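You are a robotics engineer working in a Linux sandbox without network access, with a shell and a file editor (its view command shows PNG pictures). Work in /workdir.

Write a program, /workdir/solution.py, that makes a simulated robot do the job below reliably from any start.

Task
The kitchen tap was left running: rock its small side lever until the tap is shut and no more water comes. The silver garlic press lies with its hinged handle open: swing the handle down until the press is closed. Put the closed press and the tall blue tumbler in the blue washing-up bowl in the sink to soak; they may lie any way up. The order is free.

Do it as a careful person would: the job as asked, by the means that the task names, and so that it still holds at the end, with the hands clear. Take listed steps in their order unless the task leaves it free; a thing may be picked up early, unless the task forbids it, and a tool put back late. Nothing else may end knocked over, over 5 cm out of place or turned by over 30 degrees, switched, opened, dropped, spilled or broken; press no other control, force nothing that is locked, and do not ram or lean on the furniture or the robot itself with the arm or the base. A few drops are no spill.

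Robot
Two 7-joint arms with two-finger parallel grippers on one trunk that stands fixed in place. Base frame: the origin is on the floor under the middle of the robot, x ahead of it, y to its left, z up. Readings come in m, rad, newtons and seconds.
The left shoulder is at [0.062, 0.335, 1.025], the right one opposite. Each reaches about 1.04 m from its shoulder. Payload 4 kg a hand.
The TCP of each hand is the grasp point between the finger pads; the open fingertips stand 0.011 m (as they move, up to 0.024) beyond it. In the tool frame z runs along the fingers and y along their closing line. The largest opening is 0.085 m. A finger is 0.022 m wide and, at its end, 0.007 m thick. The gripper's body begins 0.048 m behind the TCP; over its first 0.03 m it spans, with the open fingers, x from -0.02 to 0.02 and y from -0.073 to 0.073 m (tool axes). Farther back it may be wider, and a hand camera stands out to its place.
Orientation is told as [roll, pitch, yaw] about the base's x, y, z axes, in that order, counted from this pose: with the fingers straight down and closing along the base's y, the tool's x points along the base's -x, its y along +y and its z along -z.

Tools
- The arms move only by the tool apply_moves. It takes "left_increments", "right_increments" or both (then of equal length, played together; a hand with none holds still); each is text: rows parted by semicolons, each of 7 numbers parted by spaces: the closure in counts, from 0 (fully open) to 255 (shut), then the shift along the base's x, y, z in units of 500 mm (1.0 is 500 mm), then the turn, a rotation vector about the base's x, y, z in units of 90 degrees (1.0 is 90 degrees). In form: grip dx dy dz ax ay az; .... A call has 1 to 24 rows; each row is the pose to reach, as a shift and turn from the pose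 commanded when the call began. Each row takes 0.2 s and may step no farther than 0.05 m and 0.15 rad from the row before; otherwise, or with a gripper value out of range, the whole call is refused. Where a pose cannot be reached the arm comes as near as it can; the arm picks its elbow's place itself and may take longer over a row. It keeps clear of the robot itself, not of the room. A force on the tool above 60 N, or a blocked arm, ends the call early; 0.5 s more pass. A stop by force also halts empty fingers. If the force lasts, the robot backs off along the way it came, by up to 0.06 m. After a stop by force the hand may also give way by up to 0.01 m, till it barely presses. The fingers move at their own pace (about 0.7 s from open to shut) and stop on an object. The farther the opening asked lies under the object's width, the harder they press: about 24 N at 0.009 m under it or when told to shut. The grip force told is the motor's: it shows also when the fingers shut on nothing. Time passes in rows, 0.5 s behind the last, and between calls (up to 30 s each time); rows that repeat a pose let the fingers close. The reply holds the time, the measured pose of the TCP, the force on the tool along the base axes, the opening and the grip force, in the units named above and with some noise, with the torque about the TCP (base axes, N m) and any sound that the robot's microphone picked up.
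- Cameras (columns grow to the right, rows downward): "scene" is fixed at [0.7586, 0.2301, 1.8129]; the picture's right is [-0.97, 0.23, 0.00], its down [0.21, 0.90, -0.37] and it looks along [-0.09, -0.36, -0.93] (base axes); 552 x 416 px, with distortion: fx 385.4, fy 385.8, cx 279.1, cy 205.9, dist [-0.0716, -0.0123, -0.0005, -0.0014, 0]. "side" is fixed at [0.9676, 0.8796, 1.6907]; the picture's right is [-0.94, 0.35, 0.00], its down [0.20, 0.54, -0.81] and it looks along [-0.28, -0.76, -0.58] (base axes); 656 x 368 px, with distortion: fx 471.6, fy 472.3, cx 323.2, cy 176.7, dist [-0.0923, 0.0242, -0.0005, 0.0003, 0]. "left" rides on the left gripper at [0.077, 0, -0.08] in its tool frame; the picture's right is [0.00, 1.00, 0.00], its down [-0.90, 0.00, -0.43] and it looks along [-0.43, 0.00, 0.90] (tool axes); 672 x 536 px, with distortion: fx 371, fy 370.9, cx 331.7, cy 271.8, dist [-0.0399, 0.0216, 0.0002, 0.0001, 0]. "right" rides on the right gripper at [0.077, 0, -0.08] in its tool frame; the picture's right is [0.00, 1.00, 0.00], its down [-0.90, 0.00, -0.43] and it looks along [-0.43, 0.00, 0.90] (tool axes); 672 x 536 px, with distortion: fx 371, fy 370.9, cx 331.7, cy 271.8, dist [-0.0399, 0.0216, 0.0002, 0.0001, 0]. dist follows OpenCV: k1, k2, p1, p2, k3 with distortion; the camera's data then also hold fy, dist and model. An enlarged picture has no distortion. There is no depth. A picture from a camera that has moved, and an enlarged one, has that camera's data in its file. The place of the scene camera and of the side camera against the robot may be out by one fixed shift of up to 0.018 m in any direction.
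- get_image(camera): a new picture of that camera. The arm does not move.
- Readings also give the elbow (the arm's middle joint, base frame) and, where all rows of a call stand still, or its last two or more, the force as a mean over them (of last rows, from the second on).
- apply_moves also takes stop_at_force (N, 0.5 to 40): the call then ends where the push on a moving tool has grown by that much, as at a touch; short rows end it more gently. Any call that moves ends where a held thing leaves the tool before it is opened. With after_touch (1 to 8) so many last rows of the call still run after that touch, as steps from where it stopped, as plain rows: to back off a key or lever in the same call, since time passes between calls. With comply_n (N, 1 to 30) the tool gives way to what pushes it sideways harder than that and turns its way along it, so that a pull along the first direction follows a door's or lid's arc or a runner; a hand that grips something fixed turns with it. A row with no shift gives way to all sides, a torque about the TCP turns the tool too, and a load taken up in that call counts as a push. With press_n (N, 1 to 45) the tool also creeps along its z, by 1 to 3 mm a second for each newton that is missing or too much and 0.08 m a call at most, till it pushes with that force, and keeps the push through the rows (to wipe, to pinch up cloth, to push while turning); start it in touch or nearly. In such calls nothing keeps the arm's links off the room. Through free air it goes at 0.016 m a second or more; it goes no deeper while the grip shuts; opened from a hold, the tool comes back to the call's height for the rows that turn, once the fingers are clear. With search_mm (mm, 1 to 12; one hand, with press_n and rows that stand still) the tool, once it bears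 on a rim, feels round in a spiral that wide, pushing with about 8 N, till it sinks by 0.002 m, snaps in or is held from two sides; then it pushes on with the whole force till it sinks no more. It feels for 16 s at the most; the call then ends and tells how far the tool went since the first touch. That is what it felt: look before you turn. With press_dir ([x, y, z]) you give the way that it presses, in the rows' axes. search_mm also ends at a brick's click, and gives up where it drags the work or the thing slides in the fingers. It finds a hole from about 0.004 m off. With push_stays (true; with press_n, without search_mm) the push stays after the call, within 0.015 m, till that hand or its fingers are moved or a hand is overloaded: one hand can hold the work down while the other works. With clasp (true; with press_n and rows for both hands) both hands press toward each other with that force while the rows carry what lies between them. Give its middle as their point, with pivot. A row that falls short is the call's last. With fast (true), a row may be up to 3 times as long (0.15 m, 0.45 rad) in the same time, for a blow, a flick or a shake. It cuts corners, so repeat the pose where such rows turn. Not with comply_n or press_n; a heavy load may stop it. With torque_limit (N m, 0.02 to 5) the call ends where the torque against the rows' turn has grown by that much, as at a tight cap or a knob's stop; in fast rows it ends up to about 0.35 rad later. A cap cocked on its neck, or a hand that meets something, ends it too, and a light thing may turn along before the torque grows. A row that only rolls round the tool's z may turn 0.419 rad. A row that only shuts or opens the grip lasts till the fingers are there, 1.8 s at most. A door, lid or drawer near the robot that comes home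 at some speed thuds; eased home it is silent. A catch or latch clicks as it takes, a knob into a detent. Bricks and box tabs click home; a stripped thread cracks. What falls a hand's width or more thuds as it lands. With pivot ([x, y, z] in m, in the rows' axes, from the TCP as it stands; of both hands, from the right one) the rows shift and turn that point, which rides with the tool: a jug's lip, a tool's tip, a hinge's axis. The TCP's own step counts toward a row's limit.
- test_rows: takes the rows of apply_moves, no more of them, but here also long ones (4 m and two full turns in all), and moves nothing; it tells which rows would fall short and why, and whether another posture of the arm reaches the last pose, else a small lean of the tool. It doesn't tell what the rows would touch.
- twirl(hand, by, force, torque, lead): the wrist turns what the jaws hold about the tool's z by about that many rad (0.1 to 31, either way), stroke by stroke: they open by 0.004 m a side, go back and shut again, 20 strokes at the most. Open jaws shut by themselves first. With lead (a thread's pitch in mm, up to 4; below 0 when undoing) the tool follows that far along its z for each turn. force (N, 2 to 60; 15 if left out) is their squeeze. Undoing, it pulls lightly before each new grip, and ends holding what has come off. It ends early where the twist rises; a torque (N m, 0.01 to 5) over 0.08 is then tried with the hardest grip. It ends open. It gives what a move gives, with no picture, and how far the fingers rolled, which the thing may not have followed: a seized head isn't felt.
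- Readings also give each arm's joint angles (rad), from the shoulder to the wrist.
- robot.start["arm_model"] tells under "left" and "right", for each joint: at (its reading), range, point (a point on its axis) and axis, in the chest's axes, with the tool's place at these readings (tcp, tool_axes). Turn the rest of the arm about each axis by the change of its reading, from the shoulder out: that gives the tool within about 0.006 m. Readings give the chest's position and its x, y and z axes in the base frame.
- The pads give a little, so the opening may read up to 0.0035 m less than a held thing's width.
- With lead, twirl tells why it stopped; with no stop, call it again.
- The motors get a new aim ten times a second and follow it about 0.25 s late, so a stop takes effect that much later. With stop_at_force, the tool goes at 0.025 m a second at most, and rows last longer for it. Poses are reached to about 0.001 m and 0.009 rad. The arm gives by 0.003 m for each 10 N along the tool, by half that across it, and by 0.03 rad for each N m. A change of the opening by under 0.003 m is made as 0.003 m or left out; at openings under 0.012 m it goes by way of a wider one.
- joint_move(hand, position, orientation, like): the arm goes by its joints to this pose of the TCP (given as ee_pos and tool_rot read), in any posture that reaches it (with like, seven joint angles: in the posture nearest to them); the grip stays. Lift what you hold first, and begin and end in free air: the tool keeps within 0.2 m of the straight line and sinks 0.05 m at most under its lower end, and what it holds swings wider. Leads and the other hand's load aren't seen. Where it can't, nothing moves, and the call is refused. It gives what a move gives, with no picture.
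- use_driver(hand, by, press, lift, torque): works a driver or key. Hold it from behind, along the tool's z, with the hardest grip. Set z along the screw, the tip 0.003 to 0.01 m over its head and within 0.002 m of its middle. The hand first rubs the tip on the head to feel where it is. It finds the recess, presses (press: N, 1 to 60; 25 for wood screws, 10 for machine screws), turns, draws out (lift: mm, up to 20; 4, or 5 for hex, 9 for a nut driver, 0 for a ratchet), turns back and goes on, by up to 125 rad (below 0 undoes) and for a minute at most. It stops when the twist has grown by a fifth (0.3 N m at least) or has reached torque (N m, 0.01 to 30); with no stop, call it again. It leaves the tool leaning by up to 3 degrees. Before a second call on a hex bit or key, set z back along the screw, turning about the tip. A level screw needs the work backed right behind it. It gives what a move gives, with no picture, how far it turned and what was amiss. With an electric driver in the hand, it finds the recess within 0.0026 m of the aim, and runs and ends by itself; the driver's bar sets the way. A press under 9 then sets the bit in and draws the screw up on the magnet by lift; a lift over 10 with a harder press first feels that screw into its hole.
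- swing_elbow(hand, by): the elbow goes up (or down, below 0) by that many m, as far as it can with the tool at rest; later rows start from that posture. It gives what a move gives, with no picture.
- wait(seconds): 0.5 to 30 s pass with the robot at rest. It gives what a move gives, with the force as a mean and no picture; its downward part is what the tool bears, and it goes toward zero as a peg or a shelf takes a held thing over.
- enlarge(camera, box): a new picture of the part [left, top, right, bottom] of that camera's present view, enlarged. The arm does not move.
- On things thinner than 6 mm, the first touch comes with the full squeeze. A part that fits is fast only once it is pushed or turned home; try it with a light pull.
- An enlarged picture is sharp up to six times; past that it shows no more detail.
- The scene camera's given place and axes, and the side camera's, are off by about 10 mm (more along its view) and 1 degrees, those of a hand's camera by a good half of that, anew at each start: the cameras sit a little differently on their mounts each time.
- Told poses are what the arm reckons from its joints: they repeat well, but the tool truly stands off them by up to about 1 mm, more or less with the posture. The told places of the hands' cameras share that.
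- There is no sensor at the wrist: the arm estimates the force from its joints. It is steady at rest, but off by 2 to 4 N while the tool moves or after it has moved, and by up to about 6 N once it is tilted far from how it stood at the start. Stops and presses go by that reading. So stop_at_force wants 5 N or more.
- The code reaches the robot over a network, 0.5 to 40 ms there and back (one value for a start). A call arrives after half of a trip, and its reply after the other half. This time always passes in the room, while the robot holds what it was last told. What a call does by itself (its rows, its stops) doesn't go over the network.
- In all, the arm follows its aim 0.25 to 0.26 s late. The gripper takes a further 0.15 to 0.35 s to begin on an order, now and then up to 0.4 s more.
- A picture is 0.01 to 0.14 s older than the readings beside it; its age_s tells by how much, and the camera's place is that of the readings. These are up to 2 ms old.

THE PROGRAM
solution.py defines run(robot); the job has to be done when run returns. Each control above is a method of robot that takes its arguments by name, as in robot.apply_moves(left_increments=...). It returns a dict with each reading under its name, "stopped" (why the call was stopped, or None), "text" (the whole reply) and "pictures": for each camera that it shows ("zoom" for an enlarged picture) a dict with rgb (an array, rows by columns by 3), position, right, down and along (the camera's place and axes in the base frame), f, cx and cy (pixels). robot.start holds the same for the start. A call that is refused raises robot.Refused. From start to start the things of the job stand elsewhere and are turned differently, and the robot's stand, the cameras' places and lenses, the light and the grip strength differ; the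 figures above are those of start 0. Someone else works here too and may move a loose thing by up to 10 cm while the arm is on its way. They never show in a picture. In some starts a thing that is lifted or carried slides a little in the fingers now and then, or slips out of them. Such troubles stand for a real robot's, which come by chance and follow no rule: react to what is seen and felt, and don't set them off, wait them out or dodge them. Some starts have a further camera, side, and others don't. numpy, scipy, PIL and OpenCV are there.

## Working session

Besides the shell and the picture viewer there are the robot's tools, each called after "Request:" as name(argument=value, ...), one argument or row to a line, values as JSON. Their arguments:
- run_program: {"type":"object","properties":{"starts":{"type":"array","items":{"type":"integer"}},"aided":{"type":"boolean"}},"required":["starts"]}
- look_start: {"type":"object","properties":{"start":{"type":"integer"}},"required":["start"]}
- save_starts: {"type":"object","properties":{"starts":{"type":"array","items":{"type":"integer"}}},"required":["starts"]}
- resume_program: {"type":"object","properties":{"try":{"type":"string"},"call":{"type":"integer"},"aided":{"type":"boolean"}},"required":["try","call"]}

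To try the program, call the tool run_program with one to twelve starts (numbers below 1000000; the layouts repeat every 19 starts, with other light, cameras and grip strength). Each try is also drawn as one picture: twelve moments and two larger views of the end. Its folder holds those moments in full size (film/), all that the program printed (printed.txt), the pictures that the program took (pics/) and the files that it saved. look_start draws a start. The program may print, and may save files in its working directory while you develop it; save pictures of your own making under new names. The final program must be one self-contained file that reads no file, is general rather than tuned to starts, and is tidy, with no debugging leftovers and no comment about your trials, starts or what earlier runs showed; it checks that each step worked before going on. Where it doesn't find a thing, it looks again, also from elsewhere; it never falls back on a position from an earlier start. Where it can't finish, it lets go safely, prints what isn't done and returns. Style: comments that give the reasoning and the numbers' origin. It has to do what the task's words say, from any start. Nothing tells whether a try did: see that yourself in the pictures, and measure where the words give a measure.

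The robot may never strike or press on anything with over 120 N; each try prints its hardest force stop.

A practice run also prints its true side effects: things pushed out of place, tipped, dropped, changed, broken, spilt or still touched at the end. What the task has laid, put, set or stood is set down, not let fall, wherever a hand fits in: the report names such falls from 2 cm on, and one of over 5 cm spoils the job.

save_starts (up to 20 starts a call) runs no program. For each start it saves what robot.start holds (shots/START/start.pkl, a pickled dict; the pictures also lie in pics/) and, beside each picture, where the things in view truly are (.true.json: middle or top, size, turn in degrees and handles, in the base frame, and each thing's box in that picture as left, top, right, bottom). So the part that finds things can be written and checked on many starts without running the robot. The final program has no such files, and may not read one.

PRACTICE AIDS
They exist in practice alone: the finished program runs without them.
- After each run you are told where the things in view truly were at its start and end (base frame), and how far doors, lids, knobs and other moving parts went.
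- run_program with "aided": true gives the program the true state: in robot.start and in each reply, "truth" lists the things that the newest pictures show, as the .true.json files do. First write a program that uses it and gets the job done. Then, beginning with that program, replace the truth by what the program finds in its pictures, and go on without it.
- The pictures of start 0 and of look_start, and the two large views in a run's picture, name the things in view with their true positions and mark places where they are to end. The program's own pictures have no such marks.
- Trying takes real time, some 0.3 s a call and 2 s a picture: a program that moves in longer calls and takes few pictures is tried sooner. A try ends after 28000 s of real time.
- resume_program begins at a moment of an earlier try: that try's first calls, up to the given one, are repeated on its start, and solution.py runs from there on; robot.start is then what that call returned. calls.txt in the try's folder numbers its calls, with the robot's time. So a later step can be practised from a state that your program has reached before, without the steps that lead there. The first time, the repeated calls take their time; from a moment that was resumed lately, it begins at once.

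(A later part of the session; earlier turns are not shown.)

Request:
run_program(
  starts=[4001,4002,4003,4004,4005,4006,4007,4008,4009,4010,4011,4012],
)

```text
start 4001: the program ran to its end; ended at 532 s after 205 calls; force stops 0; side effects: none; picture: runs/033_start4001/film.png
truly, at the start (base frame, m): kitchen tap middle [0.948, -0.101, 0.965], turned to 14.0 degrees (shut 0.0, open 40.0); garlic press handle middle [0.505, -0.274, 0.988], turned to 59.9 degrees (shut 0.0, open 115.0); garlic press middle [0.501, -0.326, 0.916], turned -5.0 degrees; washing-up bowl middle [0.785, 0.065, 0.798], turned 180.0 degrees; tall tumbler middle [0.564, 0.499, 1.003], turned 98.0 degrees; floral tea towel middle [0.585, -0.522, 1.213], its own corners [[0.584, -0.535, 1.485], [0.655, -0.552, 1.194], [0.596, -0.524, 0.989], [0.491, -0.556, 1.106]], 11% lying open; small pot holder middle [0.576, -0.544, 1.361], its own corners [[0.575, -0.545, 1.424], [0.522, -0.529, 1.361], [0.577, -0.541, 1.301], [0.631, -0.542, 1.363]], 34% lying open
truly, at the end (base frame, m): kitchen tap middle [0.942, -0.101, 0.958], turned to -0.0 degrees (shut 0.0, open 40.0); garlic press handle middle [0.772, 0.058, 0.764], turned to -0.0 degrees (shut 0.0, open 115.0); garlic press middle [0.784, 0.065, 0.751], turned 119.0 degrees; washing-up bowl middle [0.785, 0.065, 0.798], turned 180.0 degrees; tall tumbler middle [0.788, 0.065, 0.803], turned 177.0 degrees; floral tea towel middle [0.585, -0.522, 1.213], its own corners [[0.584, -0.535, 1.485], [0.655, -0.552, 1.194], [0.596, -0.524, 0.989], [0.491, -0.556, 1.106]], 11% lying open; small pot holder middle [0.576, -0.544, 1.361], its own corners [[0.575, -0.545, 1.424], [0.522, -0.529, 1.361], [0.577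, -0.541, 1.301], [0.631, -0.542, 1.363]], 34% lying open; mug middle [0.717, 0.48, 0.952], turned 140.0 degrees; pot holder middle [0.769, -0.532, 1.402], its own corners [[0.769, -0.535, 1.487], [0.708, -0.506, 1.397], [0.772, -0.548, 1.323], [0.821, -0.493, 1.397]], 40% lying open; sponge middle [0.798, -0.382, 1.008]
truly, parts that move: kitchen tap turns from 0 (shut) to 40 (open) degrees: 14 at the start, -0 to 14 on the way, -0 at the end; garlic press handle turns from 0 (shut) to 115 (open) degrees: 59.9 at the start, -0 to 59.9 on the way, -0 at the end; hand soap bottle pump slides from 0 (shut) to 14 (open) mm: -0 at the start, -0 to -0 on the way, -0 at the end; dish soap bottle pump slides from 0 (shut) to 14 (open) mm: -0 at the start, -0 to -0 on the way, -0 at the end

start 4002: the program ran to its end; ended at 381 s after 160 calls; force stops 0; side effects: none; picture: runs/033_start4002/film.png
truly, at the start (base frame, m): kitchen tap middle [0.948, -0.151, 0.965], turned to 14.0 degrees (shut 0.0, open 40.0); garlic press handle middle [0.65, -0.352, 0.988], turned to 59.9 degrees (shut 0.0, open 115.0); garlic press middle [0.613, -0.389, 0.916], turned -45.0 degrees; washing-up bowl middle [0.785, 0.015, 0.798], turned 180.0 degrees; tall tumbler middle [0.559, 0.099, 1.003], turned -130.0 degrees; floral tea towel middle [0.585, -0.572, 1.213], its own corners [[0.584, -0.585, 1.485], [0.655, -0.602, 1.194], [0.596, -0.574, 0.989], [0.491, -0.606, 1.106]], 11% lying open; small pot holder middle [0.576, -0.594, 1.361], its own corners [[0.575, -0.595, 1.424], [0.522, -0.579, 1.361], [0.577, -0.591, 1.301], [0.631, -0.592, 1.363]], 34% lying open
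truly, at the end (base frame, m): kitchen tap middle [0.942, -0.151, 0.958], turned to -0.0 degrees (shut 0.0, open 40.0); garlic press handle middle [0.773, 0.006, 0.764], turned to -0.0 degrees (shut 0.0, open 115.0); garlic press middle [0.785, 0.012, 0.751], turned 115.0 degrees; washing-up bowl middle [0.785, 0.015, 0.798], turned 180.0 degrees; tall tumbler middle [0.761, 0.019, 0.804], turned -15.0 degrees; floral tea towel middle [0.585, -0.572, 1.213], its own corners [[0.584, -0.585, 1.485], [0.655, -0.602, 1.194], [0.596, -0.574, 0.989], [0.491, -0.606, 1.106]], 11% lying open; small pot holder middle [0.576, -0.594, 1.361], its own corners [[0.575, -0.595, 1.424], [0.522, -0.579, 1.361], [0.577, -0.591, 1.301], [0.631, -0.592, 1.363]], 34% lying open; mug middle [0.717, 0.43, 0.952], turned 140.0 degrees; sponge middle [0.798, -0.432, 1.008]
truly, parts that move: kitchen tap turns from 0 (shut) to 40 (open) degrees: 14 at the start, -0 to 14 on the way, -0 at the end; garlic press handle turns from 0 (shut) to 115 (open) degrees: 59.9 at the start, -0 to 59.9 on the way, -0 at the end; hand soap bottle pump slides from 0 (shut) to 14 (open) mm: -0 at the start, -0 to -0 on the way, -0 at the end; dish soap bottle pump slides from 0 (shut) to 14 (open) mm: -0 at the start, -0 to -0 on the way, -0 at the end

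start 4003: the program ran to its end; ended at 390 s after 160 calls; force stops 0; side effects: none; picture: runs/033_start4003/film.png
truly, at the start (base frame, m): kitchen tap middle [0.948, -0.101, 0.965], turned to 14.0 degrees (shut 0.0, open 40.0); garlic press handle middle [0.57, -0.284, 0.988], turned to 59.9 degrees (shut 0.0, open 115.0); garlic press middle [0.588, -0.334, 0.916], turned 20.0 degrees; washing-up bowl middle [0.785, 0.065, 0.798], turned 180.0 degrees; tall tumbler middle [0.511, 0.446, 1.003], turned 125.0 degrees; floral tea towel middle [0.585, -0.522, 1.213], its own corners [[0.584, -0.535, 1.485], [0.655, -0.552, 1.194], [0.596, -0.524, 0.989], [0.491, -0.556, 1.106]], 11% lying open
truly, at the end (base frame, m): kitchen tap middle [0.942, -0.101, 0.958], turned to -0.0 degrees (shut 0.0, open 40.0); garlic press handle middle [0.774, 0.057, 0.764], turned to -0.0 degrees (shut 0.0, open 115.0); garlic press middle [0.786, 0.063, 0.751], turned 119.0 degrees; washing-up bowl middle [0.785, 0.065, 0.798], turned 180.0 degrees; tall tumbler middle [0.765, 0.079, 0.802], turned 141.0 degrees; floral tea towel middle [0.585, -0.522, 1.213], its own corners [[0.584, -0.535, 1.485], [0.655, -0.552, 1.194], [0.596, -0.524, 0.989], [0.491, -0.556, 1.106]], 11% lying open; small pot holder middle [0.576, -0.544, 1.361], its own corners [[0.575, -0.545, 1.424], [0.522, -0.529, 1.361], [0.577, -0.541, 1.301], [0.631, -0.542, 1.363]], 34% lying open; mug middle [0.717, 0.48, 0.952], turned 140.0 degrees; pot holder middle [0.769, -0.532, 1.402], its own corners [[0.769, -0.535, 1.487], [0.708, -0.506, 1.397], [0.772, -0.548, 1.323], [0.821, -0.493, 1.397]], 40% lying open; sponge middle [0.798, -0.382, 1.008]
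truly, parts that move: kitchen tap turns from 0 (shut) to 40 (open) degrees: 14 at the start, -0 to 14 on the way, -0 at the end; garlic press handle turns from 0 (shut) to 115 (open) degrees: 59.9 at the start, -0 to 59.9 on the way, -0 at the end; hand soap bottle pump slides from 0 (shut) to 14 (open) mm: -0 at the start, -0 to -0 on the way, -0 at the end; dish soap bottle pump slides from 0 (shut) to 14 (open) mm: -0 at the start, -0 to -0 on the way, -0 at the end

start 4004: the program ran to its end; ended at 386 s after 165 calls; force stops 0; side effects: none; picture: runs/033_start4004/film.png
truly, at the start (base frame, m): kitchen tap middle [0.948, -0.101, 0.965], turned to 14.0 degrees (shut 0.0, open 40.0); garlic press handle middle [0.546, -0.223, 0.988], turned to 59.9 degrees (shut 0.0, open 115.0); garlic press middle [0.575, -0.267, 0.916], turned 33.0 degrees; washing-up bowl middle [0.785, 0.065, 0.798], turned 180.0 degrees; tall tumbler middle [0.543, 0.459, 1.003], turned 114.0 degrees; floral tea towel middle [0.585, -0.522, 1.213], its own corners [[0.584, -0.535, 1.485], [0.655, -0.552, 1.194], [0.596, -0.524, 0.989], [0.491, -0.556, 1.106]], 11% lying open
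truly, at the end (base frame, m): kitchen tap middle [0.942, -0.101, 0.958], turned to -0.0 degrees (shut 0.0, open 40.0); garlic press handle middle [0.76, 0.06, 0.764], turned to -0.0 degrees (shut 0.0, open 115.0); garlic press middle [0.771, 0.067, 0.751], turned 119.0 degrees; washing-up bowl middle [0.785, 0.065, 0.798], turned 180.0 degrees; tall tumbler middle [0.783, 0.066, 0.803], turned 177.0 degrees; floral tea towel middle [0.585, -0.522, 1.213], its own corners [[0.584, -0.535, 1.485], [0.655, -0.552, 1.194], [0.596, -0.524, 0.989], [0.491, -0.556, 1.106]], 11% lying open; marker pen middle [0.427, -0.702, 1.239], turned -90.0 degrees; magnetic list board middle [0.43, -0.702, 1.21], turned -90.0 degrees; mug middle [0.717, 0.48, 0.952], turned 140.0 degrees; sponge middle [0.798, -0.382, 1.008]
truly, parts that move: kitchen tap turns from 0 (shut) to 40 (open) degrees: 14 at the start, -0 to 14 on the way, -0 at the end; garlic press handle turns from 0 (shut) to 115 (open) degrees: 59.9 at the start, -0 to 59.9 on the way, -0 at the end; hand soap bottle pump slides from 0 (shut) to 14 (open) mm: -0 at the start, -0 to -0 on the way, -0 at the end; dish soap bottle pump slides from 0 (shut) to 14 (open) mm: -0 at the start, -0 to -0 on the way, -0 at the end; sink cupboard door turns from 0 (shut) to 95 (open) degrees: 0 at the start, 0 to 0 on the way, 0 at the end; cleaning cupboard door turns from 0 (shut) to 95 (open) degrees: 0 at the start, 0 to 0 on the way, 0 at the end

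start 4005: the program ran to its end; ended at 408 s after 159 calls; force stops 0; side effects: none; picture: runs/033_start4005/film.png
truly, at the start (base frame, m): kitchen tap middle [0.948, -0.201, 0.965], turned to 14.0 degrees (shut 0.0, open 40.0); garlic press handle middle [0.583, -0.458, 0.988], turned to 59.9 degrees (shut 0.0, open 115.0); garlic press middle [0.54, -0.428, 0.916], turned -125.0 degrees; washing-up bowl middle [0.785, -0.035, 0.798], turned 180.0 degrees; tall tumbler middle [0.553, 0.423, 1.003], turned 148.0 degrees; floral tea towel middle [0.585, -0.622, 1.213], its own corners [[0.584, -0.635, 1.485], [0.655, -0.652, 1.194], [0.596, -0.624, 0.989], [0.491, -0.656, 1.106]], 11% lying open; small pot holder middle [0.576, -0.644, 1.361], its own corners [[0.575, -0.645, 1.424], [0.522, -0.629, 1.361], [0.577, -0.641, 1.301], [0.631, -0.642, 1.363]], 34% lying open
truly, at the end (base frame, m): kitchen tap middle [0.942, -0.201, 0.958], turned to -0.0 degrees (shut 0.0, open 40.0); garlic press handle middle [0.797, -0.032, 0.764], turned to -0.0 degrees (shut 0.0, open 115.0); garlic press middle [0.784, -0.037, 0.751], turned -68.0 degrees; washing-up bowl middle [0.785, -0.035, 0.798], turned 180.0 degrees; tall tumbler middle [0.782, -0.037, 0.803], turned -101.0 degrees; floral tea towel middle [0.585, -0.622, 1.213], its own corners [[0.584, -0.635, 1.485], [0.655, -0.652, 1.194], [0.596, -0.624, 0.989], [0.491, -0.656, 1.106]], 11% lying open; small pot holder middle [0.576, -0.644, 1.361], its own corners [[0.575, -0.645, 1.424], [0.522, -0.629, 1.361], [0.577, -0.641, 1.301], [0.631, -0.642, 1.363]], 34% lying open; mug middle [0.717, 0.38, 0.952], turned 140.0 degrees
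truly, parts that move: kitchen tap turns from 0 (shut) to 40 (open) degrees: 14 at the start, -0 to 14 on the way, -0 at the end; garlic press handle turns from 0 (shut) to 115 (open) degrees: 59.9 at the start, -0 to 59.9 on the way, -0 at the end; hand soap bottle pump slides from 0 (shut) to 14 (open) mm: -0 at the start, -0 to -0 on the way, -0 at the end; dish soap bottle pump slides from 0 (shut) to 14 (open) mm: -0 at the start, -0 to -0 on the way, -0 at the end

start 4006: the program ran to its end; ended at 372 s after 157 calls; force stops 0; side effects: none; picture: runs/033_start4006/film.png
truly, at the start (base frame, m): kitchen tap middle [0.948, -0.101, 0.965], turned to 14.0 degrees (shut 0.0, open 40.0); garlic press handle middle [0.562, -0.222, 0.988], turned to 59.9 degrees (shut 0.0, open 115.0); garlic press middle [0.614, -0.211, 0.916], turned 102.0 degrees; washing-up bowl middle [0.785, 0.065, 0.798], turned 180.0 degrees; tall tumbler middle [0.531, 0.435, 1.003], turned -89.0 degrees; floral tea towel middle [0.585, -0.521, 1.213], its own corners [[0.584, -0.535, 1.485], [0.655, -0.552, 1.194], [0.596, -0.524, 0.989], [0.491, -0.556, 1.106]], 11% lying open
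truly, at the end (base frame, m): kitchen tap middle [0.942, -0.101, 0.958], turned to -0.0 degrees (shut 0.0, open 40.0); garlic press handle middle [0.775, 0.06, 0.764], turned to -0.0 degrees (shut 0.0, open 115.0); garlic press middle [0.787, 0.066, 0.751], turned 118.0 degrees; washing-up bowl middle [0.785, 0.065, 0.798], turned -180.0 degrees; tall tumbler middle [0.779, 0.064, 0.801], turned 148.0 degrees; floral tea towel middle [0.585, -0.521, 1.213], its own corners [[0.584, -0.535, 1.485], [0.655, -0.552, 1.194], [0.596, -0.524, 0.989], [0.491, -0.556, 1.106]], 11% lying open; mug middle [0.717, 0.481, 0.952], turned 140.0 degrees; pot holder middle [0.769, -0.531, 1.402], its own corners [[0.77, -0.535, 1.487], [0.708, -0.506, 1.397], [0.772, -0.547, 1.323], [0.821, -0.492, 1.397]], 40% lying open; sponge middle [0.798, -0.381, 1.008]
truly, parts that move: kitchen tap turns from 0 (shut) to 40 (open) degrees: 14 at the start, -0 to 14 on the way, -0 at the end; garlic press handle turns from 0 (shut) to 115 (open) degrees: 59.9 at the start, -0 to 59.9 on the way, -0 at the end; hand soap bottle pump slides from 0 (shut) to 14 (open) mm: -0 at the start, -0 to -0 on the way, -0 at the end; dish soap bottle pump slides from 0 (shut) to 14 (open) mm: -0 at the start, -0 to -0 on the way, -0 at the end

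start 4007: the program ran to its end; ended at 439 s after 179 calls; force stops 0; side effects: none; picture: runs/033_start4007/film.png
truly, at the start (base frame, m): kitchen tap middle [0.948, -0.101, 0.965], turned to 14.0 degrees (shut 0.0, open 40.0); garlic press handle middle [0.519, -0.263, 0.988], turned to 59.9 degrees (shut 0.0, open 115.0); garlic press middle [0.516, -0.315, 0.916], turned -3.0 degrees; washing-up bowl middle [0.785, 0.065, 0.798], turned 180.0 degrees; tall tumbler middle [0.543, 0.385, 1.003], turned -15.0 degrees; floral tea towel middle [0.585, -0.522, 1.213], its own corners [[0.584, -0.535, 1.485], [0.655, -0.552, 1.194], [0.596, -0.524, 0.989], [0.491, -0.556, 1.106]], 11% lying open; small pot holder middle [0.576, -0.544, 1.361], its own corners [[0.575, -0.545, 1.424], [0.522, -0.529, 1.361], [0.577, -0.541, 1.301], [0.631, -0.542, 1.363]], 34% lying open
truly, at the end (base frame, m): kitchen tap middle [0.942, -0.101, 0.958], turned to -0.0 degrees (shut 0.0, open 40.0); garlic press handle middle [0.774, 0.061, 0.764], turned to -0.0 degrees (shut 0.0, open 115.0); garlic press middle [0.785, 0.067, 0.751], turned 119.0 degrees; washing-up bowl middle [0.785, 0.065, 0.798], turned 180.0 degrees; tall tumbler middle [0.782, 0.066, 0.802], turned -51.0 degrees; floral tea towel middle [0.585, -0.522, 1.213], its own corners [[0.584, -0.535, 1.485], [0.655, -0.552, 1.194], [0.596, -0.524, 0.989], [0.491, -0.556, 1.106]], 11% lying open; small pot holder middle [0.576, -0.544, 1.361], its own corners [[0.575, -0.545, 1.424], [0.522, -0.529, 1.361], [0.577, -0.541, 1.301], [0.631, -0.542, 1.363]], 34% lying open; mug middle [0.717, 0.48, 0.952], turned 140.0 degrees; pot holder middle [0.769, -0.532, 1.402], its own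 corners [[0.769, -0.535, 1.487], [0.708, -0.506, 1.397], [0.772, -0.548, 1.323], [0.821, -0.493, 1.397]], 40% lying open; sponge middle [0.798, -0.382, 1.008]
truly, parts that move: kitchen tap turns from 0 (shut) to 40 (open) degrees: 14 at the start, -0 to 14 on the way, -0 at the end; garlic press handle turns from 0 (shut) to 115 (open) degrees: 59.9 at the start, -0 to 59.9 on the way, -0 at the end; hand soap bottle pump slides from 0 (shut) to 14 (open) mm: -0 at the start, -0 to -0 on the way, -0 at the end; dish soap bottle pump slides from 0 (shut) to 14 (open) mm: -0 at the start, -0 to -0 on the way, -0 at the end

start 4008: the program ran to its end; ended at 376 s after 156 calls; force stops 0; side effects: none; picture: runs/033_start4008/film.png
truly, at the start (base frame, m): kitchen tap middle [0.948, -0.201, 0.965], turned to 14.0 degrees (shut 0.0, open 40.0); garlic press handle middle [0.648, -0.295, 0.987], turned to 59.5 degrees (shut 0.0, open 115.0); garlic press middle [0.652, -0.347, 0.916], turned 4.0 degrees; washing-up bowl middle [0.785, -0.035, 0.798], turned 180.0 degrees; tall tumbler middle [0.562, 0.149, 1.003], turned 88.0 degrees
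truly, at the end (base frame, m): kitchen tap middle [0.942, -0.201, 0.958], turned to -0.0 degrees (shut 0.0, open 40.0); garlic press handle middle [0.771, -0.041, 0.764], turned to -0.0 degrees (shut 0.0, open 115.0); garlic press middle [0.783, -0.036, 0.751], turned 112.0 degrees; washing-up bowl middle [0.785, -0.035, 0.798], turned 180.0 degrees; tall tumbler middle [0.78, -0.033, 0.803], turned 48.0 degrees; floral tea towel middle [0.585, -0.622, 1.213], its own corners [[0.584, -0.635, 1.485], [0.655, -0.652, 1.194], [0.596, -0.624, 0.989], [0.491, -0.656, 1.106]], 11% lying open; mug middle [0.717, 0.38, 0.952], turned 140.0 degrees
truly, parts that move: kitchen tap turns from 0 (shut) to 40 (open) degrees: 14 at the start, -0 to 14 on the way, -0 at the end; garlic press handle turns from 0 (shut) to 115 (open) degrees: 59.5 at the start, -0 to 59.5 on the way, -0 at the end; hand soap bottle pump slides from 0 (shut) to 14 (open) mm: -0 at the start, -0 to -0 on the way, -0 at the end; dish soap bottle pump slides from 0 (shut) to 14 (open) mm: -0 at the start, -0 to -0 on the way, -0 at the end

start 4009: the program ran to its end; ended at 571 s after 215 calls; force stops 0; side effects: none; picture: runs/033_start4009/film.png
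truly, at the start (base frame, m): kitchen tap middle [0.948, -0.101, 0.965], turned to 14.0 degrees (shut 0.0, open 40.0); garlic press handle middle [0.587, -0.25, 0.988], turned to 59.9 degrees (shut 0.0, open 115.0); garlic press middle [0.549, -0.286, 0.916], turned -47.0 degrees; washing-up bowl middle [0.785, 0.065, 0.798], turned 180.0 degrees; tall tumbler middle [0.548, 0.212, 1.003], turned 176.0 degrees; floral tea towel middle [0.585, -0.522, 1.213], its own corners [[0.584, -0.535, 1.485], [0.655, -0.552, 1.194], [0.596, -0.524, 0.989], [0.491, -0.556, 1.106]], 11% lying open
truly, at the end (base frame, m): kitchen tap middle [0.942, -0.101, 0.958], turned to -0.0 degrees (shut 0.0, open 40.0); garlic press handle middle [0.772, 0.058, 0.764], turned to -0.0 degrees (shut 0.0, open 115.0); garlic press middle [0.783, 0.064, 0.751], turned 119.0 degrees; washing-up bowl middle [0.785, 0.065, 0.798], turned 180.0 degrees; tall tumbler middle [0.782, 0.068, 0.803], turned -6.0 degrees; floral tea towel middle [0.585, -0.522, 1.213], its own corners [[0.584, -0.535, 1.485], [0.655, -0.552, 1.194], [0.596, -0.524, 0.989], [0.491, -0.556, 1.106]], 11% lying open; pot holder middle [0.769, -0.532, 1.402], its own corners [[0.769, -0.535, 1.487], [0.708, -0.506, 1.397], [0.772, -0.548, 1.323], [0.821, -0.493, 1.397]], 40% lying open; sponge middle [0.798, -0.382, 1.008]
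truly, parts that move: kitchen tap turns from 0 (shut) to 40 (open) degrees: 14 at the start, -0 to 14 on the way, -0 at the end; garlic press handle turns from 0 (shut) to 115 (open) degrees: 59.9 at the start, -0 to 59.9 on the way, -0 at the end; hand soap bottle pump slides from 0 (shut) to 14 (open) mm: -0 at the start, -0 to -0 on the way, -0 at the end; dish soap bottle pump slides from 0 (shut) to 14 (open) mm: -0 at the start, -0 to -0 on the way, -0 at the end

start 4010: the program ran to its end; ended at 379 s after 160 calls; force stops 0; side effects: none; picture: runs/033_start4010/film.png
truly, at the start (base frame, m): kitchen tap middle [0.948, -0.301, 0.965], turned to 14.0 degrees (shut 0.0, open 40.0); garlic press handle middle [0.511, -0.301, 0.988], turned to 59.9 degrees (shut 0.0, open 115.0); garlic press middle [0.523, -0.25, 0.916], turned 166.0 degrees; washing-up bowl middle [0.785, -0.135, 0.798], turned 180.0 degrees; tall tumbler middle [0.546, 0.214, 1.003], turned 35.0 degrees; mug middle [0.717, 0.281, 0.952], turned 140.0 degrees
truly, at the end (base frame, m): kitchen tap middle [0.942, -0.301, 0.958], turned to -0.0 degrees (shut 0.0, open 40.0); garlic press handle middle [0.77, -0.139, 0.764], turned to -0.0 degrees (shut 0.0, open 115.0); garlic press middle [0.782, -0.136, 0.751], turned 105.0 degrees; washing-up bowl middle [0.785, -0.135, 0.798], turned 180.0 degrees; tall tumbler middle [0.769, -0.128, 0.802], turned 161.0 degrees; floral tea towel middle [0.585, -0.721, 1.213], its own corners [[0.584, -0.735, 1.485], [0.655, -0.752, 1.194], [0.596, -0.724, 0.989], [0.491, -0.756, 1.106]], 11% lying open; mug middle [0.717, 0.281, 0.952], turned 140.0 degrees
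truly, parts that move: kitchen tap turns from 0 (shut) to 40 (open) degrees: 14 at the start, -0 to 14 on the way, -0 at the end; garlic press handle turns from 0 (shut) to 115 (open) degrees: 59.9 at the start, -0 to 59.9 on the way, -0 at the end; hand soap bottle pump slides from 0 (shut) to 14 (open) mm: -0 at the start, -0 to -0 on the way, -0 at the end

start 4011: the program ran to its end; ended at 402 s after 167 calls; force stops 0; side effects: none; picture: runs/033_start4011/film.png
truly, at the start (base frame, m): kitchen tap middle [0.948, -0.201, 0.965], turned to 14.0 degrees (shut 0.0, open 40.0); garlic press handle middle [0.551, -0.496, 0.988], turned to 59.9 degrees (shut 0.0, open 115.0); garlic press middle [0.586, -0.457, 0.916], turned 138.0 degrees; washing-up bowl middle [0.785, -0.035, 0.798], turned 180.0 degrees; tall tumbler middle [0.526, 0.313, 1.003], turned -28.0 degrees; floral tea towel middle [0.585, -0.622, 1.213], its own corners [[0.584, -0.635, 1.485], [0.655, -0.652, 1.194], [0.596, -0.624, 0.989], [0.491, -0.656, 1.106]], 11% lying open; small pot holder middle [0.576, -0.644, 1.361], its own corners [[0.575, -0.645, 1.424], [0.522, -0.629, 1.361], [0.577, -0.641, 1.301], [0.631, -0.642, 1.363]], 34% lying open
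truly, at the end (base frame, m): kitchen tap middle [0.942, -0.201, 0.958], turned to -0.0 degrees (shut 0.0, open 40.0); garlic press handle middle [0.794, -0.033, 0.764], turned to -0.0 degrees (shut 0.0, open 115.0); garlic press middle [0.782, -0.038, 0.751], turned -68.0 degrees; washing-up bowl middle [0.785, -0.035, 0.798], turned 180.0 degrees; tall tumbler middle [0.785, -0.031, 0.801], turned 166.0 degrees; floral tea towel middle [0.585, -0.622, 1.213], its own corners [[0.584, -0.635, 1.485], [0.655, -0.652, 1.194], [0.596, -0.624, 0.989], [0.491, -0.656, 1.106]], 11% lying open; small pot holder middle [0.576, -0.644, 1.361], its own corners [[0.575, -0.645, 1.424], [0.522, -0.629, 1.361], [0.577, -0.641, 1.301], [0.631, -0.642, 1.363]], 34% lying open; mug middle [0.717, 0.38, 0.952], turned 140.0 degrees
truly, parts that move: kitchen tap turns from 0 (shut) to 40 (open) degrees: 14 at the start, -0 to 14 on the way, -0 at the end; garlic press handle turns from 0 (shut) to 115 (open) degrees: 59.9 at the start, -0 to 59.9 on the way, -0 at the end; hand soap bottle pump slides from 0 (shut) to 14 (open) mm: -0 at the start, -0 to -0 on the way, -0 at the end; dish soap bottle pump slides from 0 (shut) to 14 (open) mm: -0 at the start, -0 to -0 on the way, -0 at the end

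start 4012: the program ran to its end; ended at 397 s after 173 calls; force stops 0; side effects: none; picture: runs/033_start4012/film.png
truly, at the start (base frame, m): kitchen tap middle [0.948, -0.151, 0.965], turned to 14.0 degrees (shut 0.0, open 40.0); garlic press handle middle [0.509, -0.284, 0.988], turned to 59.9 degrees (shut 0.0, open 115.0); garlic press middle [0.521, -0.233, 0.916], turned 168.0 degrees; washing-up bowl middle [0.785, 0.015, 0.798], turned 180.0 degrees; tall tumbler middle [0.539, 0.53, 1.003], turned 50.0 degrees
truly, at the end (base frame, m): kitchen tap middle [0.942, -0.151, 0.958], turned to -0.0 degrees (shut 0.0, open 40.0); garlic press handle middle [0.773, 0.009, 0.764], turned to -0.0 degrees (shut 0.0, open 115.0); garlic press middle [0.785, 0.014, 0.751], turned 115.0 degrees; washing-up bowl middle [0.785, 0.015, 0.798], turned 180.0 degrees; tall tumbler middle [0.766, 0.03, 0.802], turned -32.0 degrees; floral tea towel middle [0.585, -0.572, 1.213], its own corners [[0.584, -0.585, 1.485], [0.655, -0.602, 1.194], [0.596, -0.574, 0.989], [0.491, -0.606, 1.106]], 11% lying open; small pot holder middle [0.576, -0.594, 1.361], its own corners [[0.575, -0.595, 1.424], [0.522, -0.579, 1.361], [0.577, -0.591, 1.301], [0.631, -0.592, 1.363]], 34% lying open; mug middle [0.717, 0.43, 0.952], turned 140.0 degrees; marker pen middle [0.427, -0.752, 1.239], turned -90.0 degrees; magnetic list board middle [0.43, -0.752, 1.21], turned -90.0 degrees; sponge middle [0.798, -0.432, 1.008]
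truly, parts that move: kitchen tap turns from 0 (shut) to 40 (open) degrees: 14 at the start, -0 to 14 on the way, -0 at the end; garlic press handle turns from 0 (shut) to 115 (open) degrees: 59.9 at the start, -0 to 59.9 on the way, -0 at the end; hand soap bottle pump slides from 0 (shut) to 14 (open) mm: -0 at the start, -0 to -0 on the way, -0 at the end; dish soap bottle pump slides from 0 (shut) to 14 (open) mm: -0 at the start, -0 to -0 on the way, -0 at the end; sink cupboard door turns from 0 (shut) to 95 (open) degrees: 0 at the start, 0 to 0 on the way, 0 at the end
```

```bash
cd /workdir; for s in 4001 4007 4009 4012; do echo "== $s printed:[$(cat runs/033_start$s/printed.txt)]"; awk '{printf "%s", substr($4,1,1); if (NR%10==0) printf " "} END{print ""}' runs/033_start$s/calls.txt; ls runs/033_start$s/pics/*.png | xargs -n1 basename | sed 's/.png//; s/_right/r/; s/_left/l/' | tail -n +17 | tr '\n' ' '; echo; done; cat runs/033_start*/printed.txt | wc -c
```

```text
== 4001 printed:[]
jjgjgjgjjg jgjgajgjgj gjajgaaaaa agjajgjgjg ajgagagaaa jgjgjgajga gagagagaga gaaaajgjgj gajgagagaa aajgjgjgaj gagagagaga gagagagaga gagaggaaaa ajgjgjgjaj gjgjgjajga gagagagaga gaggaggagg aggaggagga ggaggjjjjj ggaaaaajgj gjgjj
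052r 055r 059r 062r 064r 071r 074r 077r 081r 083r 086r 088r 090r 092r 094r 101r 104r 106r 110r 112r 114r 121r 124r 126r 130r 132r 134r 136r 138r 140r 143r 145r 147r 149r 151r 154r 156r 157r 165r 167r 169r 174l 176l 178l 183l 185l 187l 189l 191l 193l 195l 197l 198r 201l 202r 204l 205r 207l 208r 210l 211r 213l 214r 216l 217r 220l 221r 227l 228r 236l 238l 240l 
== 4007 printed:[]
jjgjgjgjjg jgjgajgjgj gjajgaaaaa agjajgjgjg ajgagaagaa ajgjgjgajg agagaaajgj gjgajgaaga gagaagagag agagagagag aggaaaaajg jgjgjajgjg jgjajgagag agagagagag gaggaggagg aggaggaggj jjjjggaaaa ajgjgjgjj
052r 055r 059r 062r 065r 072r 075r 078r 082r 084r 087r 092r 095r 097r 101r 104r 106r 108r 112r 114r 116r 118r 121r 123r 125r 127r 130r 131r 138r 141r 143r 148l 150l 152l 157l 159l 161l 163l 165l 168l 170l 172l 173r 175l 176r 178l 179r 181l 182r 184l 185r 188l 189r 191l 192r 198l 199r 207l 209l 212l 
== 4009 printed:[]
jjgjgjgjjg jgjgajgjgj gjajgaaaaa agjajgjgjg ajgagagaaa ajgjgjgajg agagagagag aaaajgjgjg ajgagagaaa jgjgjgajga gagaaajgjg jgajgagaga gagagagaga gagagagaga gagjgaaaaa jgjgjgjajg jgjgjajgag agagagagag aggaggagga ggaggjjjjj ggaaaaajgj gjgjj
052r 055r 060r 062r 064r 072r 075r 078r 082r 084r 086r 089r 091r 093r 100r 103r 105r 109r 111r 113r 119r 122r 124r 128r 130r 132r 138r 140r 143r 147r 149r 151r 153r 155r 157r 159r 161r 163r 166r 168r 170r 172r 174r 176r 178r 186r 188r 191r 195l 198l 200l 204l 207l 209l 211l 213l 215l 217l 219l 220r 222l 223r 225l 226r 228l 229r 231l 232r 239l 240r 248l 250l 252l 
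== 4012 printed:[]
jjgjgjgjjg jgjjgajgjg jgjajgaaaa aagjajgjgj gajgagagaa ajgjgjgajg agagagagag agagagagag aggagaggag aggaaaaajg jgjgjajgjg jgjajgagag agagagagag gaggaggagg aggaggagga ggjjjjjgga aaaajgjgjg jj
056r 059r 063r 065r 068r 074r 077r 080r 084r 086r 089r 091r 093r 095r 097r 100r 102r 104r 107r 109r 110r 112r 114r 115r 117r 119r 120r 128r 131r 133r 138l 140l 143l 147l 150l 152l 154l 156l 158l 160l 162l 163r 165l 166r 169l 170r 172l 173r 175l 176r 178l 179r 182l 183r 185l 186r 192l 193r 201l 203l 206l 
0
```

```bash
cd /workdir; python3 - <<'E'
import glob
from PIL import Image, ImageDraw
rows={4001:['071','088','090','092','094','101'],4007:['072','082','084','087','092','101'],4009:['072','089','091','093','100','119'],4012:['074','093','109','112','114','119']}
W,H=224,179
im=Image.new('RGB',(W*6,H*4))
for r,(s,ns) in enumerate(rows.items()):
    for c,n in enumerate(ns):
        p=Image.open(glob.glob(f'runs/033_start{s}/pics/{n}_*.png')[0]).convert('RGB').resize((W,H))
        ImageDraw.Draw(p).text((3,3),f'{s} {n}',fill=(255,255,0)); im.paste(p,(W*c,H*r))
im.save('/tmp/m33.png')
E
```

```text
(no output)
```

View /tmp/m33.png

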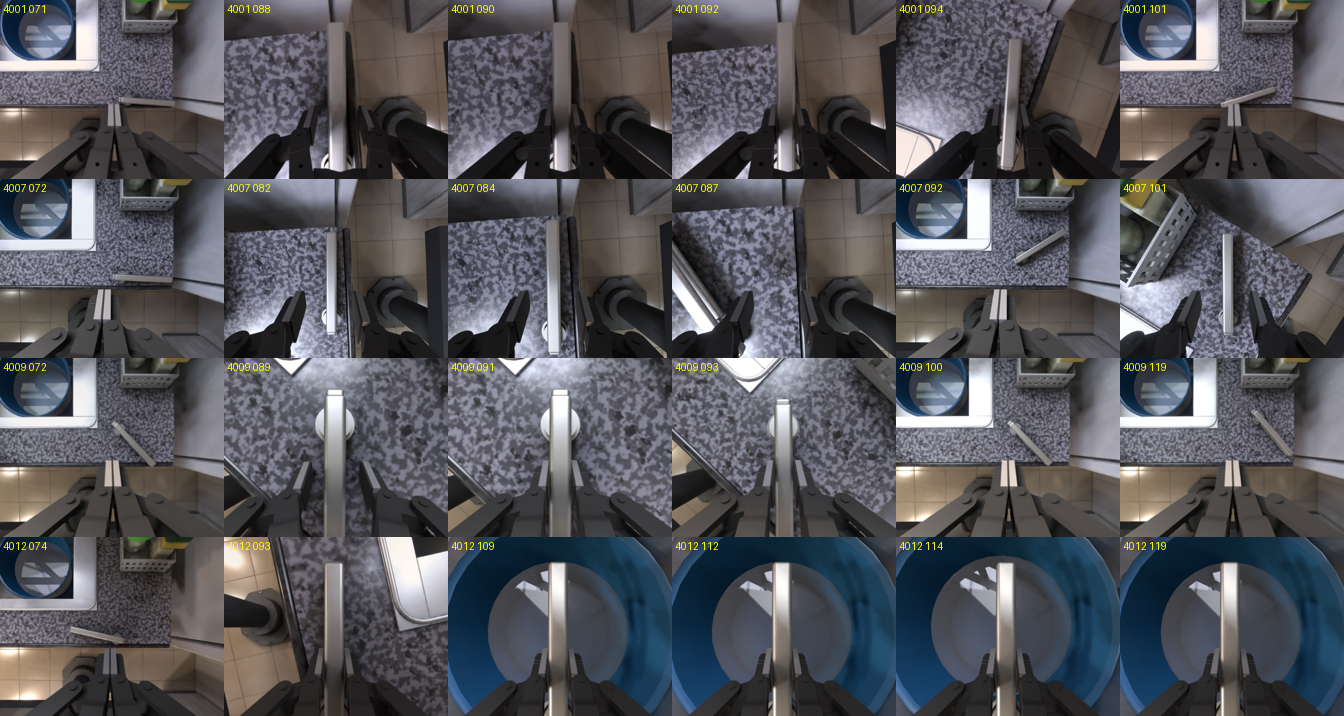

